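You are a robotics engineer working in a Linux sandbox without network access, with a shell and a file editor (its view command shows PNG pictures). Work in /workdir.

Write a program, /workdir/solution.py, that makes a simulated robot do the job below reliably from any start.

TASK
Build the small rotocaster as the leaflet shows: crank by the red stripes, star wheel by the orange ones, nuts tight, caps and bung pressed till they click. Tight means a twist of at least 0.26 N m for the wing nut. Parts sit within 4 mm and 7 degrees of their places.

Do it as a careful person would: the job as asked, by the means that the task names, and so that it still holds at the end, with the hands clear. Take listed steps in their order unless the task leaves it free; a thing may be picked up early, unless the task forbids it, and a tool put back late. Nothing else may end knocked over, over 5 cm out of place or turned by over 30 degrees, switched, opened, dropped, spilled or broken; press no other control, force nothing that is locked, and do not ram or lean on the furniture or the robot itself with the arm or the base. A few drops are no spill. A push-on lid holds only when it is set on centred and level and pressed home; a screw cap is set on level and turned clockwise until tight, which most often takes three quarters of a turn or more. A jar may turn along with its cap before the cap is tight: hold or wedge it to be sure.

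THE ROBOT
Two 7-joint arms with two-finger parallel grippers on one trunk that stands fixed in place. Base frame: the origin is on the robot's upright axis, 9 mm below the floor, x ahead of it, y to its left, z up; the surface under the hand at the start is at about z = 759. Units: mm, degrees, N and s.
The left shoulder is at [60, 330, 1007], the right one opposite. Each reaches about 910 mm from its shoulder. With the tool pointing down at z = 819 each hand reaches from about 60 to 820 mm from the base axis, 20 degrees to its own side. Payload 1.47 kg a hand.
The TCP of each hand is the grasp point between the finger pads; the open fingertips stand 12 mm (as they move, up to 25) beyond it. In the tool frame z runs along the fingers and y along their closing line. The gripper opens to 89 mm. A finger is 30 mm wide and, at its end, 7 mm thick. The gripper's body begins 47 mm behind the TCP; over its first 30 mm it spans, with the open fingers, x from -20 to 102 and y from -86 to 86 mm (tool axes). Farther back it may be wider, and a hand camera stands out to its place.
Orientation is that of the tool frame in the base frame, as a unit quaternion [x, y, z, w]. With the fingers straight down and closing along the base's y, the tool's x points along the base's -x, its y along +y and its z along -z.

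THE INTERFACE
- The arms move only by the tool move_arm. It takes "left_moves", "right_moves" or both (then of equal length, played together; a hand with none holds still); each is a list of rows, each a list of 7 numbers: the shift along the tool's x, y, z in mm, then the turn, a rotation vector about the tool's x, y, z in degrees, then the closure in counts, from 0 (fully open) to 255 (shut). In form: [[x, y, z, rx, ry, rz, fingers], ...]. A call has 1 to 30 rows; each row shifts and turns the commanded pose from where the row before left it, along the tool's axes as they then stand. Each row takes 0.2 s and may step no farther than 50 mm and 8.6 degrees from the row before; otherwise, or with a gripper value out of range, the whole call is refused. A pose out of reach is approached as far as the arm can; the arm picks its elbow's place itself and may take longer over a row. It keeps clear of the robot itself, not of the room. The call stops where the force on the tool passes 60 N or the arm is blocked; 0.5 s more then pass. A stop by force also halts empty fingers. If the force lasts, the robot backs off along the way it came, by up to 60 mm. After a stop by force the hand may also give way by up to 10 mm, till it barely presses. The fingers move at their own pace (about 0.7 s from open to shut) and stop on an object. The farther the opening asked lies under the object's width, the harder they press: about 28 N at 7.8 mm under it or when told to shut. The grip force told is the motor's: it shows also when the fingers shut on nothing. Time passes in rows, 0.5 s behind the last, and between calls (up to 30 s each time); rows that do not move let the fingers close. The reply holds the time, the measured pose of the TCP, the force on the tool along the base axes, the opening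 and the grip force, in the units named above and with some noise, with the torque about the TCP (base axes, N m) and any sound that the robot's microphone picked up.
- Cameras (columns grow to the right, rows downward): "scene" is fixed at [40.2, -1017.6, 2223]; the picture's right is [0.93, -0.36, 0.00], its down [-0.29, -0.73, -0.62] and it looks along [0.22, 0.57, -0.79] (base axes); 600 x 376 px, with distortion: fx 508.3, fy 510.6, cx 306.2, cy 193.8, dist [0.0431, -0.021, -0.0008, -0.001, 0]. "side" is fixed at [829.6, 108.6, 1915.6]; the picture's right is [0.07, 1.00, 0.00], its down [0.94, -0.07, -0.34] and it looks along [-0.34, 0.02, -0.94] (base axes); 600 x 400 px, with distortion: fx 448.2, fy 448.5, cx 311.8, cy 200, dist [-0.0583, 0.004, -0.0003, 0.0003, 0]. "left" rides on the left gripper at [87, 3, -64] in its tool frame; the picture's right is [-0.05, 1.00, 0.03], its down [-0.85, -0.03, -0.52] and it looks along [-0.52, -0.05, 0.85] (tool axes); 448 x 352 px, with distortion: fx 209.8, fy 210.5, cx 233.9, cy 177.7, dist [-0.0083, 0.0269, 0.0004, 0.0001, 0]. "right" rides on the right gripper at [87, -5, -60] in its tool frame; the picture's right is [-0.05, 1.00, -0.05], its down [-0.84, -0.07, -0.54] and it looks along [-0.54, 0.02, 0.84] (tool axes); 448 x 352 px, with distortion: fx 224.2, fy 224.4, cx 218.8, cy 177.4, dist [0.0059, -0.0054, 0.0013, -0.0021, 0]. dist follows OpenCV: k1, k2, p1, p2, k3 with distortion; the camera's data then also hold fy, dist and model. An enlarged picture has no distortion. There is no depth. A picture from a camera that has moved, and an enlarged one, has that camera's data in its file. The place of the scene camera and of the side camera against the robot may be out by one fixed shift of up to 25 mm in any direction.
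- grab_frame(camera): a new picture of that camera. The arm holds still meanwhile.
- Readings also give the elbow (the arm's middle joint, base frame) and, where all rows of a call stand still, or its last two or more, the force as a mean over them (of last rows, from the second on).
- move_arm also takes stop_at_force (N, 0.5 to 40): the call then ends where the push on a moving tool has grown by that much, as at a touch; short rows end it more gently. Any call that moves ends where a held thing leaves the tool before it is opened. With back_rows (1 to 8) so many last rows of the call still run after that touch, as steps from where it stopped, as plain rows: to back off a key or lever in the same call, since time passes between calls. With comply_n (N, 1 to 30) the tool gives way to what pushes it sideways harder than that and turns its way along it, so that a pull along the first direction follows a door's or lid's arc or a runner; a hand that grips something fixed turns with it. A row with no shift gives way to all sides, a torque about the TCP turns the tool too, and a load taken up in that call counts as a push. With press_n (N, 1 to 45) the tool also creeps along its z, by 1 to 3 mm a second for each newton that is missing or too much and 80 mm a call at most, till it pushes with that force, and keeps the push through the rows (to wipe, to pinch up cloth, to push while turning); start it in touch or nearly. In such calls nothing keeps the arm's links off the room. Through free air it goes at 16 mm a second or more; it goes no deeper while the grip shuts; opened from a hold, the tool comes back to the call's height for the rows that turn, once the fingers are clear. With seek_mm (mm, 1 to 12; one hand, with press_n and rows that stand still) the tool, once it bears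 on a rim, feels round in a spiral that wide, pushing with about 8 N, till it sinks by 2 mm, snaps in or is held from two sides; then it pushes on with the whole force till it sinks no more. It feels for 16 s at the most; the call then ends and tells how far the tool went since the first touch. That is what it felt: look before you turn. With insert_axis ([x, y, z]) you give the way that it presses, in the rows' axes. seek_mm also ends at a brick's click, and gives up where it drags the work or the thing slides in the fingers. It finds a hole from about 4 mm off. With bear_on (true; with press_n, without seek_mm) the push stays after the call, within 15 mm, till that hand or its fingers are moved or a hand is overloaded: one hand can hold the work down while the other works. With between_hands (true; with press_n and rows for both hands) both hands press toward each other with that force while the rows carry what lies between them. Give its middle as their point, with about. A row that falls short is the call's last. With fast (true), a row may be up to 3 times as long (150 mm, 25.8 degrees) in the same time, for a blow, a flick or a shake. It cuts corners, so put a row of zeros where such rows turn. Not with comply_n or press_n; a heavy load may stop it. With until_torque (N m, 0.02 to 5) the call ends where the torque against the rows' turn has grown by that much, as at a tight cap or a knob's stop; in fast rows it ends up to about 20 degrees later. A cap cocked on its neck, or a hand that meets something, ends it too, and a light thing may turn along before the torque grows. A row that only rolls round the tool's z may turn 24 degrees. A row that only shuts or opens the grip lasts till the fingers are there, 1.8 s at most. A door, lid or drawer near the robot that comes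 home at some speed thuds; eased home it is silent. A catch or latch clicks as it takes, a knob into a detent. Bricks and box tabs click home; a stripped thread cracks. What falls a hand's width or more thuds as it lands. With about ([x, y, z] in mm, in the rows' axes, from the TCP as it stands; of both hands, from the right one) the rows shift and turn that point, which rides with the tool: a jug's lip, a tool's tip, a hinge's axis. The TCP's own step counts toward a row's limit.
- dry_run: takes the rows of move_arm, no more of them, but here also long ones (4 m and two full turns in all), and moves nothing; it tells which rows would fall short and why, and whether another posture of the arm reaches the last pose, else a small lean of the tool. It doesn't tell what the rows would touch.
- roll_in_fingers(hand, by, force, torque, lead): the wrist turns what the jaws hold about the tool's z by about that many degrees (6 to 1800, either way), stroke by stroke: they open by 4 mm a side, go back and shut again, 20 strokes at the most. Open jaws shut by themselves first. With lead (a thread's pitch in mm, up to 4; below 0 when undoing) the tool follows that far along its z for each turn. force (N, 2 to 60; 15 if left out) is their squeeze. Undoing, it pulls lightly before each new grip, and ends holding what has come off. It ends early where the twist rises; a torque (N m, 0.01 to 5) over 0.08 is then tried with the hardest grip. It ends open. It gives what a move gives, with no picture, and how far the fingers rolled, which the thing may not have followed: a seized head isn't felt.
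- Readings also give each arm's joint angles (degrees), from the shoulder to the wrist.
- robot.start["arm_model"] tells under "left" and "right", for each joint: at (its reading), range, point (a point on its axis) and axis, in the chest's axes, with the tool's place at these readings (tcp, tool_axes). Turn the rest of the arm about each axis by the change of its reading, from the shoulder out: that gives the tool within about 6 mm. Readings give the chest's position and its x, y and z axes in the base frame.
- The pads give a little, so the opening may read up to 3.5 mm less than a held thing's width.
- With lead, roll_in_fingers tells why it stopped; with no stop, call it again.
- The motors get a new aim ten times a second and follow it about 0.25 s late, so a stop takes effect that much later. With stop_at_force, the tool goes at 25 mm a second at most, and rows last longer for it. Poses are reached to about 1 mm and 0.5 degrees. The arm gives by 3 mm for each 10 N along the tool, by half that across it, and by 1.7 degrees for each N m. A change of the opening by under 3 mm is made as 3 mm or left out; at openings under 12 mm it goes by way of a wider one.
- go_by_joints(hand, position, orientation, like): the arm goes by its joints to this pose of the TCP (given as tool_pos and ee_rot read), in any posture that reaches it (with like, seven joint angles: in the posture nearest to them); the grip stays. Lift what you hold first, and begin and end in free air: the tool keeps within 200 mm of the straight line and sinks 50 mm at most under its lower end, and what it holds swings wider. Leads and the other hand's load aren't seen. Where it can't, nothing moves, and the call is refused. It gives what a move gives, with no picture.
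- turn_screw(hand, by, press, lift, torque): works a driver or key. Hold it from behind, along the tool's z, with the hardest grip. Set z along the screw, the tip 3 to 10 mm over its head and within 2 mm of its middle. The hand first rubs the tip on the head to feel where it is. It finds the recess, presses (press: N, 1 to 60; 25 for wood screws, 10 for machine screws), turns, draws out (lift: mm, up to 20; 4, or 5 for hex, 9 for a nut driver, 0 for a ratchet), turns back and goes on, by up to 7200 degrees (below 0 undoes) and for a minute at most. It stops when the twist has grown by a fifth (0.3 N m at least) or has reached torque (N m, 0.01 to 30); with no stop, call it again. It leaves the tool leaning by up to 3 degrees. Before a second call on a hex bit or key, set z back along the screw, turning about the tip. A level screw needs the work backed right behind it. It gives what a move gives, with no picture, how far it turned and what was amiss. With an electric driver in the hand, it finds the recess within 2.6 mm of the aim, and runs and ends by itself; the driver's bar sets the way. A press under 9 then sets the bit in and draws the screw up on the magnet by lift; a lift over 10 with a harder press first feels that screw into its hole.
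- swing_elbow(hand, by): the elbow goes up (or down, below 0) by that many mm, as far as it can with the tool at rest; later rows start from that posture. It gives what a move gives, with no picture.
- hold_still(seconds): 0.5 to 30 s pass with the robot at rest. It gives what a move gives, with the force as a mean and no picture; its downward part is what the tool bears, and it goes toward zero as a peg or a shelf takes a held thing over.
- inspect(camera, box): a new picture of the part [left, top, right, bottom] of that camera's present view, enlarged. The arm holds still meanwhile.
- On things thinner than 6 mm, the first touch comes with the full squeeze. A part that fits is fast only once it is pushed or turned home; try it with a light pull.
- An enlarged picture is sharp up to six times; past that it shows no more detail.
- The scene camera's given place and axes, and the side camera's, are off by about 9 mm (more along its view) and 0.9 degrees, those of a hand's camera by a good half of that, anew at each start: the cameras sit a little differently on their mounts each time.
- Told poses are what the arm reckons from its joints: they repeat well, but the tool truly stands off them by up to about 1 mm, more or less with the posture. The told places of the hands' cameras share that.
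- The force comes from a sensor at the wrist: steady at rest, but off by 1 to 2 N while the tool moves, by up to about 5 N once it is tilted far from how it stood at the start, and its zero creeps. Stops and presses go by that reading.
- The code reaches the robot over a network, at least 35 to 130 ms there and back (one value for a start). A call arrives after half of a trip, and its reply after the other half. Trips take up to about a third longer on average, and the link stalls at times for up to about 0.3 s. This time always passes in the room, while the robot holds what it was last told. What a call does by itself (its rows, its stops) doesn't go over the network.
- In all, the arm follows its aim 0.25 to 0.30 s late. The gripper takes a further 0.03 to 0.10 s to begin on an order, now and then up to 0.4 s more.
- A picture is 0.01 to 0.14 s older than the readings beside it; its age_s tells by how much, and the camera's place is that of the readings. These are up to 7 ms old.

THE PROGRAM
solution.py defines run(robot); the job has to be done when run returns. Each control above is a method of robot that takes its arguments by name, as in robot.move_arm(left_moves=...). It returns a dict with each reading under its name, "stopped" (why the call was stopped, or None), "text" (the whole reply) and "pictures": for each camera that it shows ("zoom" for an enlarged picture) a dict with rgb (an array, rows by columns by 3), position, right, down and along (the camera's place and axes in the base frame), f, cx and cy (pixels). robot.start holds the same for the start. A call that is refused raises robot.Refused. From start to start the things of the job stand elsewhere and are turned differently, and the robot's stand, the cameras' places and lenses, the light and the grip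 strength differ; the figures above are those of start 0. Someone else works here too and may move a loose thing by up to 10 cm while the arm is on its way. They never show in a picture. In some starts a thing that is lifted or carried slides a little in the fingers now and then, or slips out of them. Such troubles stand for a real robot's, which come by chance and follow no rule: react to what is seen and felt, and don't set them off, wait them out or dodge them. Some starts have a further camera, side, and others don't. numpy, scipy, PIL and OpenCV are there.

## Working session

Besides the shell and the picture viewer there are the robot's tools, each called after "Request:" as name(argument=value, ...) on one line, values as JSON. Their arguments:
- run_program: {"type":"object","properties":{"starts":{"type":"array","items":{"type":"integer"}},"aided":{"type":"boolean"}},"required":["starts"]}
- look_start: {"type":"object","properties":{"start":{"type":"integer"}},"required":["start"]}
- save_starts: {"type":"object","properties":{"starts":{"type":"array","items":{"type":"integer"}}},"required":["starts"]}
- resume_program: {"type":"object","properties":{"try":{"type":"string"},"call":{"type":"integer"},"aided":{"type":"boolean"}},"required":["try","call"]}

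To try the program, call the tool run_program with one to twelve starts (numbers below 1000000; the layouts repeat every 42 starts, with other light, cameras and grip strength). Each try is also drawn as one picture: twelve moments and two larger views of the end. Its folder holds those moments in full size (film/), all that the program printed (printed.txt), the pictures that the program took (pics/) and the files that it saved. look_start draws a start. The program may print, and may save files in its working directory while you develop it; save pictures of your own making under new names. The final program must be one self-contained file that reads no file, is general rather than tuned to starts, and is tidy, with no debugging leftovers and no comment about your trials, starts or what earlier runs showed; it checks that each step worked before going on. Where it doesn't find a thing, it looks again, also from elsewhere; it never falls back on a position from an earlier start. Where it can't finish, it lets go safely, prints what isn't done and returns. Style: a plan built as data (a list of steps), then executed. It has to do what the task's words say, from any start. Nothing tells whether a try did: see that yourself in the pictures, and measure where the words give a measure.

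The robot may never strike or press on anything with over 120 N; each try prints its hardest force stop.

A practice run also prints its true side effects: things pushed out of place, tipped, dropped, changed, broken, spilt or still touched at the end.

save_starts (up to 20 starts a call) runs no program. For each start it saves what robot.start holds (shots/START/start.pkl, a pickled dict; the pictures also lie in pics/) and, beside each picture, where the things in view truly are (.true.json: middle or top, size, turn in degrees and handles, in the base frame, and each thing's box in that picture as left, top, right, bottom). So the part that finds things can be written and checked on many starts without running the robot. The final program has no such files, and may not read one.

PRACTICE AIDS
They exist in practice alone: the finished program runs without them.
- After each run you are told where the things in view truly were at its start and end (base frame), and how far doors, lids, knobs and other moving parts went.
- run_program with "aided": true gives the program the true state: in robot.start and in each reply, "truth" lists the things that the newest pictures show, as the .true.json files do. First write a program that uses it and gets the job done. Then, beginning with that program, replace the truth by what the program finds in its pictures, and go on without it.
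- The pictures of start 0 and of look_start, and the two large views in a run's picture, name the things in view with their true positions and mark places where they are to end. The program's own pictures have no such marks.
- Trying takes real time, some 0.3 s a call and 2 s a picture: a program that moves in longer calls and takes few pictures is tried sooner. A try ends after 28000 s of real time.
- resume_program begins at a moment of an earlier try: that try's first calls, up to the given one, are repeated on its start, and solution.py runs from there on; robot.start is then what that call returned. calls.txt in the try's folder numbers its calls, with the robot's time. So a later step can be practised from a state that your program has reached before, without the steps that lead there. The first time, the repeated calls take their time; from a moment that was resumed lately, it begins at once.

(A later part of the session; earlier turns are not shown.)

```bash
cd /workdir && cat > dev/lg.sh <<'E'
#!/bin/bash
# lg.sh run from to   (labels, or call numbers)
f=/workdir/runs/$1/log.txt
if [[ $2 =~ ^[0-9]+$ ]]; then awk -v a=$2 -v b=${3:-99999} '{c=substr($2,2)+0; if(c>=a&&c<=b)print}' $f; else awk "/STATE $2/,/STATE ${3:-zzz}/" $f; fi | sed -E "s/stop_at_force/saf/; s/stopped in row ([0-9]+) \((left|right) hand\): the force on the tool changed[^[{]*/TOUCH /; s/ +/ /g; s/'//g; s/\[ /[/g; s/ \]/]/g; s/^\[[0-9]+s /[/; s/move //; s/ -> / /; s/(go_b .).*/\1/; s/press_n: /p/; s/([ [-])0\./\1./g" | cut -c1-200
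E
dev/lg.sh 015_start0 60 260
```

```text
[c61 p24] surveyed .93 759.03 []
[c61 p24] == STATE peg
[c61 p24] take peg right 1.87 [15, 15] w 13.03 [780. -298. 781.]
[c63 p24] go_b l
[c65 p24] go_b r
[c66 p25] sight peg [.3 -1.1 .1] [-.4 -. 1.7] sup .9
[c75 p26] hand peg [1.1 -.2 -.9] [-.1 .2 -.] sup .91
[c76 p27] sight board [.1 -.2 .] [. -. -.] sup .88
[c80 p28] hand peg [.2 -. -.1] [-.1 -.1 -.] sup .92
[c80 p28] host board [-.2 -.1 -.1] [-. . -.] sup .8
[c85 p28] r {saf: 3} TOUCH [464.8 134.8 819.7] F [.8 1. -1.5] M [-.08 -.13 -.03] g 12.8
[c86 p28] r {p7} [464.6 135.4 812.] F [-1.8 -1.6 7.9] M [-.25 -.09 -.06] g 12.8
[c88 p28] r {saf: 3} TOUCH [464.5 134.4 811.9] F [1.6 2.2 -.5] M [-.08 -.15 -.05] g 12.8
[c89 p28] r {p7} [464.7 134.6 811.9] F [. -.6 6.5] M [-.18 -.17 -.05] g 12.8
[c89 p28] SHORT 1.05
[c91 p29] hand peg [.3 . -.6] [. -.4 .] sup .87
[c91 p29] host board [. -. .] [. . .] sup .0
[c91 p29] (state)
[c95 p30] host board [.1 -.4 -.] [-. . -.] sup .8
[c95 p30] CHECK short 2.48 [.9 .2 -.] [. . .2]
[c95 p30] == STATE orange-side rest
[c95 p30] take rest left .48 [0, 0] w 33.5 [395. 604. 814.]
[c97 p30] go_b r
[c99 p31] sight rest [-1.1 -.3 -.] [. -. -.8] sup .65
[c108 p32] hand rest [.3 -.2 .6] [. .7 -.1] sup .92
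[c109 p33] sight board [-.1 -.2 -.] [. -. .] sup .82
[c113 p34] hand rest [.2 . .4] [.1 -.3 .] sup .95
[c113 p34] host board [.2 .3 -.3] [-. -. .] sup .86
[c118 p34] l {saf: 3} TOUCH [468.1 202.4 878.2] F [-.8 .1 -.3] M [-.06 .01 .01] g 33.6
[c119 p34] l {p7} [468.1 202. 878.1] F [-2.5 .6 4.3] M [.07 .09 .13] g 33.6
[c119 p34] SHORT 8.72
[c122 p35] hand rest [-. -. -.] [. . -.] sup .94
[c122 p35] host board [-.1 . -.4] [-. -. .1] sup .87
[c124 p35] l {saf: 3} TOUCH [468.5 202.3 868.3] F [. -.1 .] M [.03 .01 .01] g 33.6
[c125 p35] l {p7} [468.5 202.2 868.3] F [-2.4 .6 4.5] M [.01 . .06] g 33.6
[c125 p35] SHORT -1.18
[c127 p36] hand rest [-. . -.1] [-. -.1 .] sup .89
[c127 p36] host board [-.1 .1 -.3] [-. -. .1] sup .88
[c127 p36] (state)
[c131 p37] host board [.8 .1 -.1] [. -. .] sup .86
[c131 p37] CHECK short -1.3 [1.3 -.1 -.] [-. . -.6]
[c131 p37] == STATE plain-side rest
[c131 p37] take rest left .08 [0, 0] w 33.5 [454. 518. 814.]
[c133 p38] sight rest [-.6 .8 .] [. -. .2] sup .64
[c142 p39] hand rest [-.5 -.3 .5] [.4 .6 -.] sup .91
[c143 p40] sight board [.4 .2 .] [. . -.] sup .83
[c147 p41] hand rest [.1 -.1 .5] [.2 -.3 .1] sup .96
[c147 p41] host board [-.2 .3 -.3] [. -. -.1] sup .84
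[c152 p41] l {saf: 3} TOUCH [505.8 81. 868.7] F [-.5 .2 .6] M [. -.07 .01] g 33.6
[c153 p41] l {p7} [505.8 80.8 868.7] F [-2.9 1.6 5.9] M [.09 -.01 -.02] g 33.6
[c153 p41] SHORT -1.14
[c155 p42] hand rest [-.1 .1 .6] [. -.5 -.2] sup .88
[c155 p42] host board [.2 .2 -.1] [. -. -.1] sup .85
[c155 p42] (state)
[c159 p43] host board [.5 .1 -.3] [-. -. -.1] sup .9
[c159 p43] CHECK short -1.41 [1.2 .2 -.] [-. . -.]
[c159 p43] == STATE red-side upright
[c159 p43] take upright right .48 [0, 0] w 13.96 [709. -238. 833.]
[c162 p44] sight upright [-.1 -1.4 .] [. . .9] sup .87
[c170 p44] go_b r
[c172 p45] hand upright [-.4 . -.4] [. .1 -.] sup .79
[c173 p46] sight board [-. -.7 .] [-. -. -.] sup .83
[c177 p47] hand upright [-.5 .3 .3] [-.3 .4 .1] sup .79
[c177 p47] host board [-.6 -.2 .6] [. -. .] sup .89
[c182 p47] r {saf: 3} TOUCH [370.2 107.7 919.4] F [.3 .5 -1.1] M [.08 -.03 .01] g 13.9
[c183 p47] r {p7} [370.1 107.5 904.3] F [.7 1.3 -.2] M [.08 .01 .02] g 13.9
[c185 p47] r {saf: 3} TOUCH [370.4 107.8 890.2] F [.4 .5 .] M [.01 .03 -.02] g 13.9
[c186 p47] r {p7} [370.5 107.7 890.1] F [-.1 -1.8 7.3] M [-.05 .06 .01] g 13.9
[c186 p47] SHORT 1.1
[c188 p48] hand upright [1.8 -.1 5.5] [.2 2.9 -.] sup .85
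[c188 p48] host board [-.4 -.4 .6] [-. -. .] sup .92
[c188 p48] (state)
[c192 p49] host board [-.5 -.2 .3] [. -. -.] sup .93
[c192 p49] CHECK short -2.19 [-1.4 -2.9 .] [. . .1]
[c192 p49] == STATE plain-side upright
[c192 p49] take upright right 5.2 [22, 22] w 26.06 [715. -182. 833.]
[c194 p50] sight upright [.8 -.3 .3] [-.2 . .5] sup .72
[c202 p51] hand upright [-.5 -. .1] [-. -.2 -.1] sup .83
[c203 p52] sight board [.6 -.3 .2] [-. -. .] sup .84
[c207 p53] hand upright [-.2 -.1 .2] [.1 .1 -.1] sup .92
[c207 p53] host board [-.2 .1 -.1] [-. . .] sup .8
[c212 p53] r {saf: 3} TOUCH [597.2 175.4 938.2] F [-1.1 .7 -1.4] M [-.14 -.12 -.08] g 26.4
[c213 p53] r {p7} [597.5 175.1 922.3] F [-1. 1.1 -.7] M [-.13 -.16 -.12] g 26.4
[c215 p53] r {saf: 3} TOUCH [597.4 175.1 908.6] F [-.8 1.1 -.7] M [-.1 -.18 -.11] g 26.4
[c216 p53] r {p7} [597.8 175.3 908.6] F [-2.9 -1.1 6.8] M [-.21 . -.17] g 26.4
[c216 p53] SHORT -.25
[c218 p54] hand upright [.6 -.1 -.] [.1 .4 .1] sup .76
[c218 p54] host board [-.1 -.7 -.1] [-.1 . .2] sup .84
[c218 p54] (state)
[c222 p55] host board [.4 -.2 -.1] [-. . .] sup .86
[c222 p55] CHECK short .93 [1.2 .1 -.] [. . .1]
[c222 p55] == STATE outer frame
[c222 p55] take outer frame left .86 [0, 0] w 13.21 [645. 540. 772.]
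[c224 p55] go_b r
[c227 p56] sight outer frame [-.7 .2 .] [. -. .3] sup .85
[c233 p57] hand outer frame [.6 -.1 .4] [.1 -.1 .1] sup .87
[c234 p58] sight board [-.4 -.5 .] [-. . -.] sup .9
[c238 p59] hand outer frame [.1 -. -.1] [. .1 -.] sup .84
[c238 p59] host board [-.6 -.3 1.] [-. -. .1] sup .9
[c241 p59] l {saf: 3} TOUCH [402.7 78.2 908.8] F [-.1 .6 .8] M [-.07 .05 .04] g 13.2
[c242 p59] l {p7} [403.2 78.1 908.7] F [-.9 1. 5.9] M [.11 .15 .06] g 13.2
[c242 p59] SHORT 1.04
[c244 p60] hand outer frame [.1 -. .1] [.1 -. -.] sup .78
[c244 p60] host board [-.3 -.3 1.3] [. -. .1] sup .92
[c244 p60] (state)
[c248 p61] host board [-.1 -.2 .6] [-. -. .] sup .86
[c248 p61] CHECK short .58 [-.8 .7 -.] [. -. -.3]
[c248 p61] == STATE inner frame
[c248 p61] take inner frame left 3.03 [0, 0] w 11.26 [340. 314. 791.]
[c250 p62] sight inner frame [.7 -. .] [-. -. .2] sup .76
[c253 p62] l {saf: 5} TOUCH [395.7 344.1 797.3] F [.1 .3 1.] M [-.02 .02 .01] g 31.2
[c253 p62] PRINT inner frame: the fingers met something on their way round the inner frame
[c255 p62] (state)
[c255 p62] take inner frame left 3.03 [0, 0] w 11.26 [340. 314. 791.]
[c257 p63] sight inner frame [-.3 .2 -.] [-. . .] sup .76
[c259 p63] l {saf: 5} TOUCH [395.5 344.5 797.3] F [.1 .7 .3] M [-.1 . .01] g 31.2
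[c259 p63] PRINT inner frame: the fingers met something on their way round the inner frame
```

```bash
cd /workdir && dev/lg.sh 015_start1 310 530 | grep -v -E "go_b|state\)"
```

```text
[c313 p75] host outer frame [.1 .1 -.1] [. -. -.1] sup .82
[c313 p75] CHECK short -.09 [.2 -.2 .] [. . -.2]
[c313 p75] == STATE red-side blue cap
[c313 p75] take blue cap right 20.35 [38, 53] w 41.47 [602. -349. 765.]
[c317 p76] sight blue cap [. 3.3 -.] [.6 . .7] sup .28
[c317 p76] PRINT red-side blue cap: the blue cap isnt where it was
[c325 p79] cand blue cap False (0.65, [533, -350, 765]) (0.55, [532, -380, 765]) (0.44, [532, -359, 757]) (0.36, [532, -365, 757])
[c325 p79] take blue cap right 19.95 [37, 53] w 41.47 [627. -268. 765.]
[c327 p80] sight blue cap [-. 1.1 .] [-. . -.] sup .88
[c337 p81] hand blue cap [-1.7 -.5 1.6] [.3 -.7 .1] sup .79
[c338 p82] sight upright [1.2 -1. 1.5] [.1 . -.1] sup .67
[c342 p83] hand blue cap [-2.5 -.4 6.9] [.1 11.8 .] sup .84
[c342 p83] host upright [-.1 .2 -.5] [.1 . -.] sup .72
[c348 p83] r {p6} [331.5 37.3 933.3] F [-1.3 1.5 2.8] M [-.02 -.19 .] g 42.0
[c348 p83] SHORT -7.57
[c350 p84] hand blue cap [.1 -. -.3] [. -.4 .] sup .83
[c350 p84] host upright [-. -.8 .2] [.1 .1 -.1] sup .52
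[c354 p85] host upright [-1.1 .3 -1.] [-.2 . .2] sup .74
[c354 p85] CHECK short .05 [.3 -.4 .] [. -. -.2]
[c359 p85] r {saf: 4} TOUCH [355.4 40. 956.9] F [-1.2 .6 .4] M [-.09 -.15 -.01] g .0
[c360 p85] r {p15} [357.2 40.7 956.9] F [-1.9 -2.3 15.3] M [-.37 -.11 -.02] g .0
[c361 p85] r {p25} [357.6 41. 956.8] F [-3.3 -3.8 24.6] M [-.52 -.05 -.04] g .0
[c362 p85] r {p35} [358. 42.1 956.8] F [-6.9 -7.6 36.3] M [-.76 .02 -.07] g .0
[c363 p85] r {p45} [358.1 42.4 956.8] F [-7.7 -10.2 45.5] M [-.92 .05 -.08] g .0
[c364 p85] r {p45} [358.1 42.5 956.8] F [-7.7 -10.1 45.4] M [-.93 .03 -.09] g .0
[c369 p86] host upright [.5 1.4 .2] [-.2 . .2] sup .71
[c369 p86] CHECK short .24 [.7 -1.7 .] [. -. -.3]
[c369 p86] == STATE plain-side blue cap
[c369 p86] take blue cap right 23.42 [60, 30] w 41.47 [533. -361. 765.]
[c372 p87] sight blue cap [.8 -.8 1.3] [-.5 -. .3] sup .78
[c379 p87] set_down [270. . 763.]
[c382 p88] hand blue cap [.1 . -.5] [-.3 -.4 .1] sup .89
[c385 p88] r {saf: 2.5} TOUCH [250.7 .2 786.3] F [-1.9 .3 .6] M [-.06 -.2 -.03] g 42.0
[c388 p88] take blue cap left 2.16 [0, 0] w 41.47 [270. -. 768.]
[c394 p89] sight blue cap [-.2 -.8 -.] [. -. -1.4] sup .91
[c400 p90] hand blue cap [-.4 .2 .1] [-.1 1.6 .] sup .89
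[c401 p91] sight upright [.5 2.8 .] [-. -. .3] sup .71
[c405 p92] hand blue cap [.2 -.1 -.1] [-.1 .9 .] sup .9
[c405 p92] host upright [-. .2 -.1] [.1 -. -.] sup .77
[c407 p92] l {saf: 3} TOUCH [640.1 57.6 937.6] F [-.4 -.2 .6] M [.01 -.06 .01] g 42.0
[c408 p92] l {p6} [641.1 57.5 937.5] F [-.6 -.2 5.3] M [-.02 -.04 .01] g 42.0
[c408 p92] SHORT -.26
[c410 p93] hand blue cap [.4 -.1 -.3] [-. .3 .] sup .79
[c410 p93] host upright [.9 .1 -.8] [.1 -. .2] sup .75
[c414 p94] host upright [-2.9 .4 -1.1] [-.1 -.2 -.1] sup .79
[c420 p97] examine blue cap .77 [635.3 57.1 921.6] [.01 .01 1.]
[c420 p97] CHECK short -.42 [.7 1.9 -.] [-. . .1]
[c428 p97] l {p15} [636.6 56.5 956.9] F [-2.9 1.1 14.8] M [.07 .11 -.01] g .0
[c429 p97] l {p25} [637.4 56.5 956.9] F [-5. 2.3 25.3] M [.11 .25 -.02] g .0
[c430 p97] l {p35} [637.6 56.2 956.9] F [-7.8 3.8 34.9] M [.13 .39 -.01] g .0
[c431 p97] l {p45} [638. 55.8 956.9] F [-12.1 6.1 45.] M [.2 .57 -.01] g .0
[c432 p97] l {p45} [638.1 55.7 956.9] F [-12.2 6.3 44.9] M [.19 .56 -.02] g .0
[c437 p98] host upright [.5 1.6 -.2] [-.3 -. -.1] sup .71
[c437 p98] CHECK short .36 [-.3 2. -.] [. -. -.1]
[c437 p98] == STATE orange-side black cap
[c437 p98] take black cap right 1.26 [0, 0] w 41.47 [562. -234. 768.]
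[c441 p99] sight black cap [-.4 . -.] [. -. -.5] sup .91
[c447 p100] hand black cap [-.4 .1 -.] [-.2 3.8 -.1] sup .89
[c448 p101] sight outer frame [.1 -.6 .] [. -. -.] sup .73
[c452 p102] hand black cap [. -.1 -.1] [-. . -.] sup .86
[c452 p102] host outer frame [-1. .5 .2] [-. . -.] sup .84
[c454 p102] r {saf: 3} TOUCH [489.3 133. 938.8] F [-1.2 1.3 .3] M [-.16 -.18 -.03] g 42.0
[c455 p102] r {p6} [489.5 133.3 938.8] F [-2. -.4 6.7] M [-.24 . -.01] g 42.0
[c455 p102] SHORT .99
[c457 p103] hand black cap [-1.2 .2 1.] [-.1 -.6 -.1] sup .94
[c457 p103] host outer frame [-.7 .5 -.7] [-. -. -.] sup .78
[c461 p104] host outer frame [-.1 .4 .3] [. . .] sup .86
[c461 p104] CHECK short .43 [.1 .2 .] [-. -. .2]
[c467 p104] r {saf: 4} TOUCH [489.7 132.5 956.9] F [-1. 1.1 .5] M [-.18 -.15 -.01] g .0
[c468 p104] r {p15} [489.5 133. 956.6] F [-2.5 -1.2 15.6] M [-.29 .02 -.01] g .0
[c469 p104] r {p25} [490. 134.3 956.3] F [-4.3 -2.7 25.5] M [-.34 .18 -.04] g .0
[c470 p104] r {p35} [490.1 135.4 956.6] F [-5.1 -4. 34.5] M [-.39 .29 -.01] g .0
[c471 p104] r {p45} [490.3 135.7 956.5] F [-6.1 -6.4 45.1] M [-.45 .47 .01] g .0
[c472 p104] r {p45} [490.6 135.8 956.4] F [-6.9 -7.2 46.5] M [-.46 .46 .01] g .0
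[c477 p105] host outer frame [-.2 -.1 -.1] [-. . .1] sup .84
[c486 p108] examine black cap .42 [489.1 142.7 924.5] [-.1 -.56 .83]
[c486 p108] PRINT orange-side black cap: the black cap doesnt sit in its place
[c488 p108] take black cap left 4.11 [20, 15] w 41.47 [489. 143. 925.]
[c490 p109] sight black cap [.2 . .1] [.2 .1 -.5] sup .53
[c497 p110] hand black cap [. . .] [. . .] sup .36
[c497 p110] PRINT orange-side black cap: the black cap cant be made out in the hand
[c499 p110] set_down [395. 255. 763.]
[c501 p111] hand black cap [. -. .] [. . .] sup .28
[c504 p111] l {saf: 2.5} TOUCH [395.6 261.3 784.5] F [-.1 . .] M [-.02 . .] g 42.0
[c507 p111] take black cap left .86 [0, 0] w 41.47 [396. 256. 768.]
[c509 p112] sight black cap [4.7 -1.4 .] [-. -. 2.3] sup .55
[c515 p113] hand black cap [1.6 .1 3.7] [-.1 10.7 .1] sup .52
[c516 p114] sight outer frame [-.3 .1 -.] [-. -. -.] sup .85
[c520 p115] hand black cap [. 1. -.1] [-.1 .1 .] sup .73
[c520 p115] host outer frame [-.7 .2 .5] [. . .1] sup .91
[c523 p115] l {saf: 3} TOUCH [490.6 131.1 946.9] F [-.6 -.1 .9] M [. -.11 .01] g 42.0
[c524 p115] l {p6} [490.9 131. 946.8] F [-2. .8 5.7] M [.02 -.01 -.01] g 42.0
[c524 p115] SHORT 5.81
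[c527 p116] hand black cap [.2 -. -.2] [. .2 .] sup .68
[c527 p116] host outer frame [.6 -.3 -.] [-. -. -.] sup .89
[c530 p116] l {saf: 3} TOUCH [490.8 129.7 947.] F [-.7 -.5 .9] M [.06 -.07 .02] g 42.0
```

```bash
cd /workdir && ls && wc -l src/*.py dev/*.py && cat src/a_geometry.py src/b_parts.py
```

```text
dev
pics
runs
shots
solution.py
src
start0
   233 src/a_geometry.py
    99 src/b_parts.py
   199 src/c_vision.py
   204 src/cc_spotting.py
   282 src/d_arm.py
   166 src/e_bench.py
   268 src/f_survey.py
   190 src/g_planning.py
   220 src/h_handling.py
    79 src/hh_finishing.py
    80 src/i_plan.py
     9 dev/build.py
    46 dev/cols.py
    52 dev/dimfit.py
     8 dev/dims.py
     6 dev/ed.py
    21 dev/fit_board.py
    40 dev/fit_parts.py
    38 dev/lib0.py
   123 dev/log.py
    18 dev/mont.py
    50 dev/off.py
    17 dev/ortho.py
    31 dev/plan_all.py
    20 dev/show.py
  2040 dev/sol.py
  2165 dev/soldev.py
    11 dev/sv.py
    18 dev/t1.py
    33 dev/t2.py
    44 dev/t3.py
    23 dev/t4.py
    10 dev/t_survey.py
     6 dev/tmp.py
    26 dev/tmp2.py
     9 dev/tx.py
  6884 total
import collections
import contextlib
import functools
import itertools

import cv2
import numpy as np
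from scipy.optimize import least_squares
from scipy.spatial import cKDTree
from scipy.spatial.transform import Rotation

cv2.setNumThreads(1)

# ---------------------------------------------------------------------------
# Poses and solids (mm and degrees throughout)
# ---------------------------------------------------------------------------

X, Y, Z = np.eye(3)
BEVEL = 0.15


def unit(v):
    v = np.asarray(v, float)
    return v / np.maximum(np.linalg.norm(v, axis=-1, keepdims=True), 1e-12)


def turn(rotvec):
    """Rotation matrix of a rotation vector given in degrees."""
    return cv2.Rodrigues(np.radians(np.asarray(rotvec, float)))[0]


def rotvec(R):
    return Rotation.from_matrix(R[:3, :3]).as_rotvec(degrees=True)


def angle(a, b):
    return np.degrees(np.arccos(np.clip(unit(a) @ unit(b), -1, 1)))


def heading(v):
    return np.degrees(np.arctan2(v[1], v[0]))


def wrap(degrees):
    return (degrees + 180) % 360 - 180


def pose(p=(0, 0, 0), R=np.eye(3)):
    T = np.eye(4)
    T[:3, :3], T[:3, 3] = R, p
    return T


def inverse(T):
    return pose(-T[:3, 3] @ T[:3, :3], T[:3, :3].T)


def carry(T, points):
    """Points of frame T in the frame that T is given in."""
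    return np.asarray(points) @ T[:3, :3].T + T[:3, 3]


def shifted(T, v):
    return pose(T[:3, 3] + v, T[:3, :3])


def nudged(T, twist):
    """T after a shift and a turn about its own origin, both along the outer axes."""
    return pose(T[:3, 3] + twist[:3], turn(twist[3:]) @ T[:3, :3])


def twist_between(A, B):
    return np.r_[B[:3, 3] - A[:3, 3], rotvec(B[:3, :3] @ A[:3, :3].T)]


class Solid:
    """A convex body through two or more matching outlines, less its convex holes."""

    def __init__(self, outlines, colour=None, holes=(), smooth=False):
        self.outlines, self.colour, self.holes, self.smooth = np.array(outlines, float), colour, holes, smooth
        self.vertices = self.outlines.reshape(-1, 3)
        self.middle = self.vertices.mean(0)
        self.radius = np.linalg.norm(self.vertices - self.middle, axis=1).max()
        a, b = self.outlines[:-1], self.outlines[1:]
        end = np.cross(a[0, 1] - a[0, 0], a[0, 2] - a[0, 1])
        normals = unit(np.vstack([end, *np.cross(np.roll(a, -1, 1) - a, b - a), end]))
        anchors = np.vstack([a[0, 0], *a, b[-1, 0]])
        self.normals = normals * np.sign(((anchors - self.middle) * normals).sum(1))[:, None]
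        self.offsets = (self.normals * anchors).sum(1)

    def scaled(self, k):
        return Solid(self.outlines * k, self.colour, [hole.scaled(k) for hole in self.holes], self.smooth)

    def moved(self, T):
        return Solid(carry(T, self.outlines), self.colour, [hole.moved(T) for hole in self.holes], self.smooth)

    def edges(self):
        """Yields (start, end, normal of one face, normal of the other, is rounded off)."""
        n = self.outlines.shape[1]
        faces = [[self.normals[0]] * n, *self.normals[1:-1].reshape(-1, n, 3), [self.normals[-1]] * n]
        for (k, outline), i in itertools.product(enumerate(self.outlines), range(n)):
            yield outline[i], outline[(i + 1) % n], faces[k][i], faces[k + 1][i], False
            if k:
                yield self.outlines[k - 1, i], outline[i], faces[k][i], faces[k][i - 1], self.smooth
        for hole in self.holes:
            for start, end, one, other, _ in list(hole.edges()):
                if abs(self.outside((start + end) / 2)) < 1e-3:
                    mouth, wall = sorted((one, other), key=lambda side: -self.outside((start + end + side) / 2))
                    yield start, end, -wall, mouth, False

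    def outside(self, points):
        """About how far the points lie outside the body; holes count as filled."""
        return (points @ self.normals.T - self.offsets).max(-1)

    def contains(self, points):
        inside = self.outside(points) < 0
        for hole in self.holes:
            inside &= hole.outside(points) > 0
        return inside

    def crossing(self, points, rays):
        """Where points + t * rays enter and leave the body."""
        speed = rays @ self.normals.T
        speed[np.abs(speed) < 1e-9] = 1e-9
        t = (self.offsets - points @ self.normals.T) / speed
        return np.where(speed < 0, t, -np.inf).max(1), np.where(speed > 0, t, np.inf).min(1)

    def hides(self, points, eye):
        """Which points can't be seen from the eye because of this body."""
        rays = eye - points
        length = np.linalg.norm(rays, axis=1)
        rays = rays / length[:, None]
        hidden = np.linalg.norm(np.cross(self.middle - points, rays), axis=1) < self.radius
        if hidden.any():
            points, rays = points[hidden], rays[hidden]
            enter, leave = self.crossing(points, rays)
            enter, leave = np.maximum(enter, 0), np.minimum(leave, length[hidden])
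            through = leave - enter
            for hole in self.holes:
                a, b = hole.crossing(points, rays)
                through -= np.maximum(np.minimum(b, leave) - np.maximum(a, enter), 0)
            hidden[hidden] = through > 0.1
        return hidden


def loft(axis, sections, colour=None, holes=(), smooth=False):
    """A solid along "x", "y" or "z"; sections maps places on that axis to outlines across it."""
    return Solid([np.insert(np.array(outline, float), "xyz".index(axis), at, axis=1)
                  for at, outline in sections.items()], colour, holes, smooth)


def prism(axis, outline, span, colour=None, holes=()):
    return loft(axis, dict.fromkeys(span, outline), colour, holes)


def rectangle(u, v):
    u, v = [(-w / 2, w / 2) if np.isscalar(w) else w for w in (u, v)]
    return [(u[0], v[0]), (u[1], v[0]), (u[1], v[1]), (u[0], v[1])]


def box(x, y, z, colour=None, holes=()):
    """Each extent is a (from, to) pair or a size centred on zero."""
    return prism("z", rectangle(x, y), (-z / 2, z / 2) if np.isscalar(z) else z, colour, holes)


def lathed(axis, diameters, colour=None, at=(0, 0), holes=()):
    """A round solid; diameters maps places on its axis to its diameter there."""
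    a = np.linspace(0, 2 * np.pi, 20, endpoint=False)
    circle = np.c_[np.cos(a), np.sin(a)] * 0.503
    return loft(axis, {place: circle * size + at for place, size in diameters.items()}, colour, holes, True)


def rod(axis, diameter, span, colour=None, at=(0, 0), holes=()):
    return lathed(axis, dict.fromkeys(span, diameter), colour, at, holes)


def mirrored(axis, *solids):
    flip = 1 - 2 * np.eye(3)["xyz".index(axis)]
    return list(solids) + [solid.scaled(flip) for solid in solids]


class Screen:
    """Solids that may stand in the way of a view."""

    def __init__(self, solids):
        self.solids = solids
        self.vertices = np.vstack([solid.vertices for solid in solids])
        ends = np.cumsum([len(solid.vertices) for solid in solids])
        self.spans = [slice(end - len(solid.vertices), end) for solid, end in zip(solids, ends)]
        self.middle = (self.vertices.min(0) + self.vertices.max(0)) / 2
        self.radius = np.linalg.norm(self.vertices - self.middle, axis=1).max()

    def contains(self, points):
        return np.any([solid.contains(points) for solid in self.solids], axis=0)

    def hides(self, points, eye):
        return np.any([solid.hides(points, eye) for solid in self.solids], axis=0)


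class Shape(Screen):
    """A thing made of solids, with points spread along its edges."""

    def __init__(self, solids, scale=1.0):
        super().__init__([solid.scaled(scale) for solid in solids])
        self.spacing = np.clip(self.radius / 25, 1.0, 3.0)
        self._sample_edges(self.spacing)
        self.skin = np.vstack([self.vertices, self.points[::2]])
        self.normals = np.vstack([solid.normals for solid in self.solids])
        self.offsets = np.concatenate([solid.offsets for solid in self.solids])
        self.first_planes = np.cumsum([0] + [len(solid.offsets) for solid in self.solids[:-1]])

    def outside(self, points):
        """About how far the nearest of the points is from the shape; holes count as filled."""
        return np.maximum.reduceat(points @ self.normals.T - self.offsets, self.first_planes, axis=1).min()

    def _sample_edges(self, spacing):
        edges = [edge + (solid.colour,) for solid in self.solids for edge in solid.edges()]
        start, end, one, other, smooth, colour = map(np.array, zip(*edges))
        counts = np.ceil(np.linalg.norm(end - start, axis=1) / spacing - 0.25).astype(int)
        index = np.repeat(np.arange(len(edges)), counts)
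        share = np.concatenate([(np.arange(n) + 0.5) / max(n, 1) for n in counts])
        points = start[index] + share[:, None] * (end - start)[index]
        one, other = one[index], other[index]
        across = unit(one - other) * 0.08
        free = ~(self.contains(points + across) | self.contains(points - across))
        index = index[free]
        self.index, self.share = index, share[free]
        self.points, self.tangents = points[free], unit(end - start)[index]
        self.sides = np.stack([one[free], other[free]], 1)
        self.smooth, self.colours = smooth[index], colour[index]
        outer = np.all([solid.outside(self.points + side * 0.05) > 0 for solid in self.solids
                        for side in self.sides.transpose(1, 0, 2)], axis=0)
        self.points -= BEVEL * self.sides.sum(1) * (outer & ~self.smooth)[:, None]
# ---------------------------------------------------------------------------
# The kit, at its nominal size
# ---------------------------------------------------------------------------


def fork(floor, y, colour):
    """The two prongs of an open bearing."""
    outline = [(4.4, floor), (14, floor), (14, floor + 9), (6.4, floor + 9), (4.4, floor + 7)]
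    return mirrored("x", prism("y", outline, y, colour))


def axles(axis, root, drive):
    """A frame's stub axles; the one toward `drive` (+1 or -1) has a collar and a square end."""
    def stub(diameter, start, end, sign=drive):
        return rod(axis, diameter, (sign * start, sign * end), "steel", at=(0, 18))

    square, tip = rectangle(8, (14, 22)), rectangle(5, (15.5, 20.5))
    start, shoulder, collar, plain_end = root
    return [stub(14, start, shoulder), stub(14, start, shoulder, -drive), stub(8, shoulder, collar),
            stub(8, shoulder, plain_end, -drive), stub(11, collar, collar + 4),
            loft(axis, {drive * (collar + 4): square, drive * (collar + 20): square, drive * (collar + 22): tip},
                 "steel")]


SOLIDS = {
    "board": [
        box(339.8, 219.6, (3.4, 21), "wood",
            holes=[*mirrored("y", box(81, (49.6, 86.6), (9, 21))), rod("z", 14.5, (7, 21), at=(22, 0))]),
        *mirrored("x", box((73.8, 106.1), 202.3, (21, 25), "slate"),
                  box((111.3, 148.9), 95.4, (21, 43), "pale", holes=[box((122.4, 137.8), 60.7, (21, 43))])),
        box((152.2, 167.3), 212.3, (21, 21.3), "red"), box(120.6, (-106.4, -92), (21, 21.3), "orange")],
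    "rack": [box(230, 90, (0, 26), "wood",
                 holes=[box((-55.3, -7), 15.3, (18, 26)), box((22, 38), 61.5, (8, 26)), box((82, 98), 61.5, (8, 26))])],
    "peg": [lathed("z", {0: 12, 1: 14, 46: 14, 47: 12}, "ochre")],
    "rest": [box(80, 36, (0, 118.8), "green")],
    "upright": [
        prism("y", [(-30, 0), (30, 0), (30, 46), (14, 124), (-14, 124), (-30, 46)], (-7.5, 7.5), "pale"),
        box(28, 15, (124, 133), "pale"), *fork(133, (-7.5, 7.5), "pale")],
    "outer frame": [
        *mirrored("x", box((99.4, 113.6), 170.2, (0, 27.6), "pale")),
        *mirrored("y", box(198.8, (71.1, 85.1), (0, 13.8), "pale"), *fork(13.8, (71.1, 85.1), "white")),
        box((100.3, 112.7), 166.4, (27.6, 27.9), "red"), *axles("x", (113.6, 120.8, 139, 141), 1)],
    "inner frame": [
        *mirrored("x", box((63.2, 75.2), 116.2, (0, 13.8), "pale"),
                  lathed("z", {13.8: 6, 67.5: 6, 69: 4}, "steel", at=(50.2, 0))),
        *mirrored("y", box(126.4, (46.1, 58.2), (0, 25.6), "pale")),
        box(126.4, 68, (0, 13.8), "wood", holes=[box(71, 55.2, (6, 13.8))]),
        box(122.4, (-57.3, -47), (25.6, 25.9), "orange"), *axles("y", (58.2, 68.5, 87, 88), -1)],
    "crank": [box((0, 15.6), 17.8, 17.8, "red", holes=[prism("x", rectangle(8.4, 8.4), (0, 15.6))]),
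              box((9, 15.6), (-61.4, -8.9), 17.8, "red"), rod("x", 17.8, (15.6, 52.8), "black", at=(-52, 0))],
    "star wheel": [
        box(18, 14, 18, "orange", holes=[prism("y", rectangle(8.5, 8.5), (-7, 7))]),
        *mirrored("x", *mirrored("z", prism("y", [(9, 4.8), (21.2, 17), (17, 21.2), (4.8, 9)], (-7, 7),
                                            "orange")))],
    "lower mould": [
        box(69.8, 53.8, (0, 21.8), "white", holes=[rod("z", 34.8, (8, 21.8))]),
        *mirrored("x", *mirrored("y", lathed("z", {21.8: 8.8, 27: 5.3}, "white", at=(27, 19))))],
    "upper mould": [box(69.8, 53.8, (0, 21.8), "white",
                        holes=[rod("z", 13, (14, 21.8)), rod("z", 34.8, (0, 14))])],
    "batten": [box(128, 32, (0, 10), "brown",
                   holes=[rod("z", 20.8, (0, 10)), *mirrored("x", rod("z", 7, (0, 10), at=(50.2, 0)))])],
    "wing nut": [
        rod("z", 19, (0, 2), "steel", holes=[rod("z", 6.7, (0, 2))]),
        rod("z", 13, (2, 10), "steel", holes=[rod("z", 6.7, (2, 10))]),
        *mirrored("x", prism("y", [(5.3, 2), (12.3, 4.4), (18.3, 11), (18.4, 17.6), (16.1, 21), (10.3, 21), (5.3, 10)],
                             (-1.6, 1.6), "steel"))],
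    "bung": [rod("z", 12.6, (-6, 0), "yellow"), lathed("z", {0: 18, 24.1: 18, 26.2: 14}, "yellow")],
}
SOLIDS.update({colour + " cap": [box(38.6, 14.2, (8, 19.8), colour),
                                 *mirrored("x", box((14.5, 19.3), 14.2, (0, 8), colour))]
               for colour in ("blue", "black")})
IN_RACK = [("upright", pose((x, 0, 8), turn(Z * 90))) for x in (30, 90)] + [("bung", pose((-90, 0, 26)))]
SOLIDS["full rack"] = SOLIDS["rack"] + [solid.moved(T) for name, T in IN_RACK for solid in SOLIDS[name]]
RACK_PLACES = IN_RACK + [("star wheel", pose((-31, 0, 39.7)))]
LEAFLET = [prism("y", [(0, 0), (4, 0), (139, 290), (135, 290)], (-207, 207), "paper"),
           box((4, 188), 414, (0, 2), "paper")]

# For each kind of thing: how many there are, the colour it is spotted by, the turns that leave it
# unchanged, the axes that point up as it is laid out, and those that may do so after a fall.
ROUND = [turn(Z * a) for a in range(0, 360, 30)]
SINGLE, HALF_TURN = ROUND[:1], ROUND[::6]
BRICK = [A @ B for A in HALF_TURN for B in (np.eye(3), turn(X * 180))]
Kind = collections.namedtuple("Kind", "count colour symmetry ups odd_ups", defaults=([Z], []))
KINDS = {
    "outer frame": Kind(1, "red", SINGLE),
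    "inner frame": Kind(1, "orange", SINGLE),
    "rest": Kind(2, "green", BRICK, [Z], [Y, X]),
    "upright": Kind(2, "pale", HALF_TURN, [Z], [Y]),
    "bung": Kind(1, "yellow", ROUND, [Z], [X, -Z]),
    "batten": Kind(1, "brown", BRICK, [Z], [Y]),
    "crank": Kind(1, "red", SINGLE, [Z], [-Z, unit([1, -0.17, 0])]),
    "star wheel": Kind(1, "orange", [A @ turn(Y * a) for A in BRICK for a in (0, 90)], [Z, Y]),
    "upper mould": Kind(1, "white", HALF_TURN, [Z], [Y, X, -Z]),
    "lower mould": Kind(1, "white", HALF_TURN, [Z], [Y, X, -Z]),
    "peg": Kind(1, "ochre", [A @ B for A in ROUND for B in BRICK[:2]], [Z], [X]),
    "blue cap": Kind(2, "blue", HALF_TURN, [Z, Y], [X, -Z]),
    "black cap": Kind(2, "black", HALF_TURN, [Z, Y], [X, -Z]),
    "wing nut": Kind(2, "steel", HALF_TURN, [Z], [unit([0, 1, -0.41])]),
}
```

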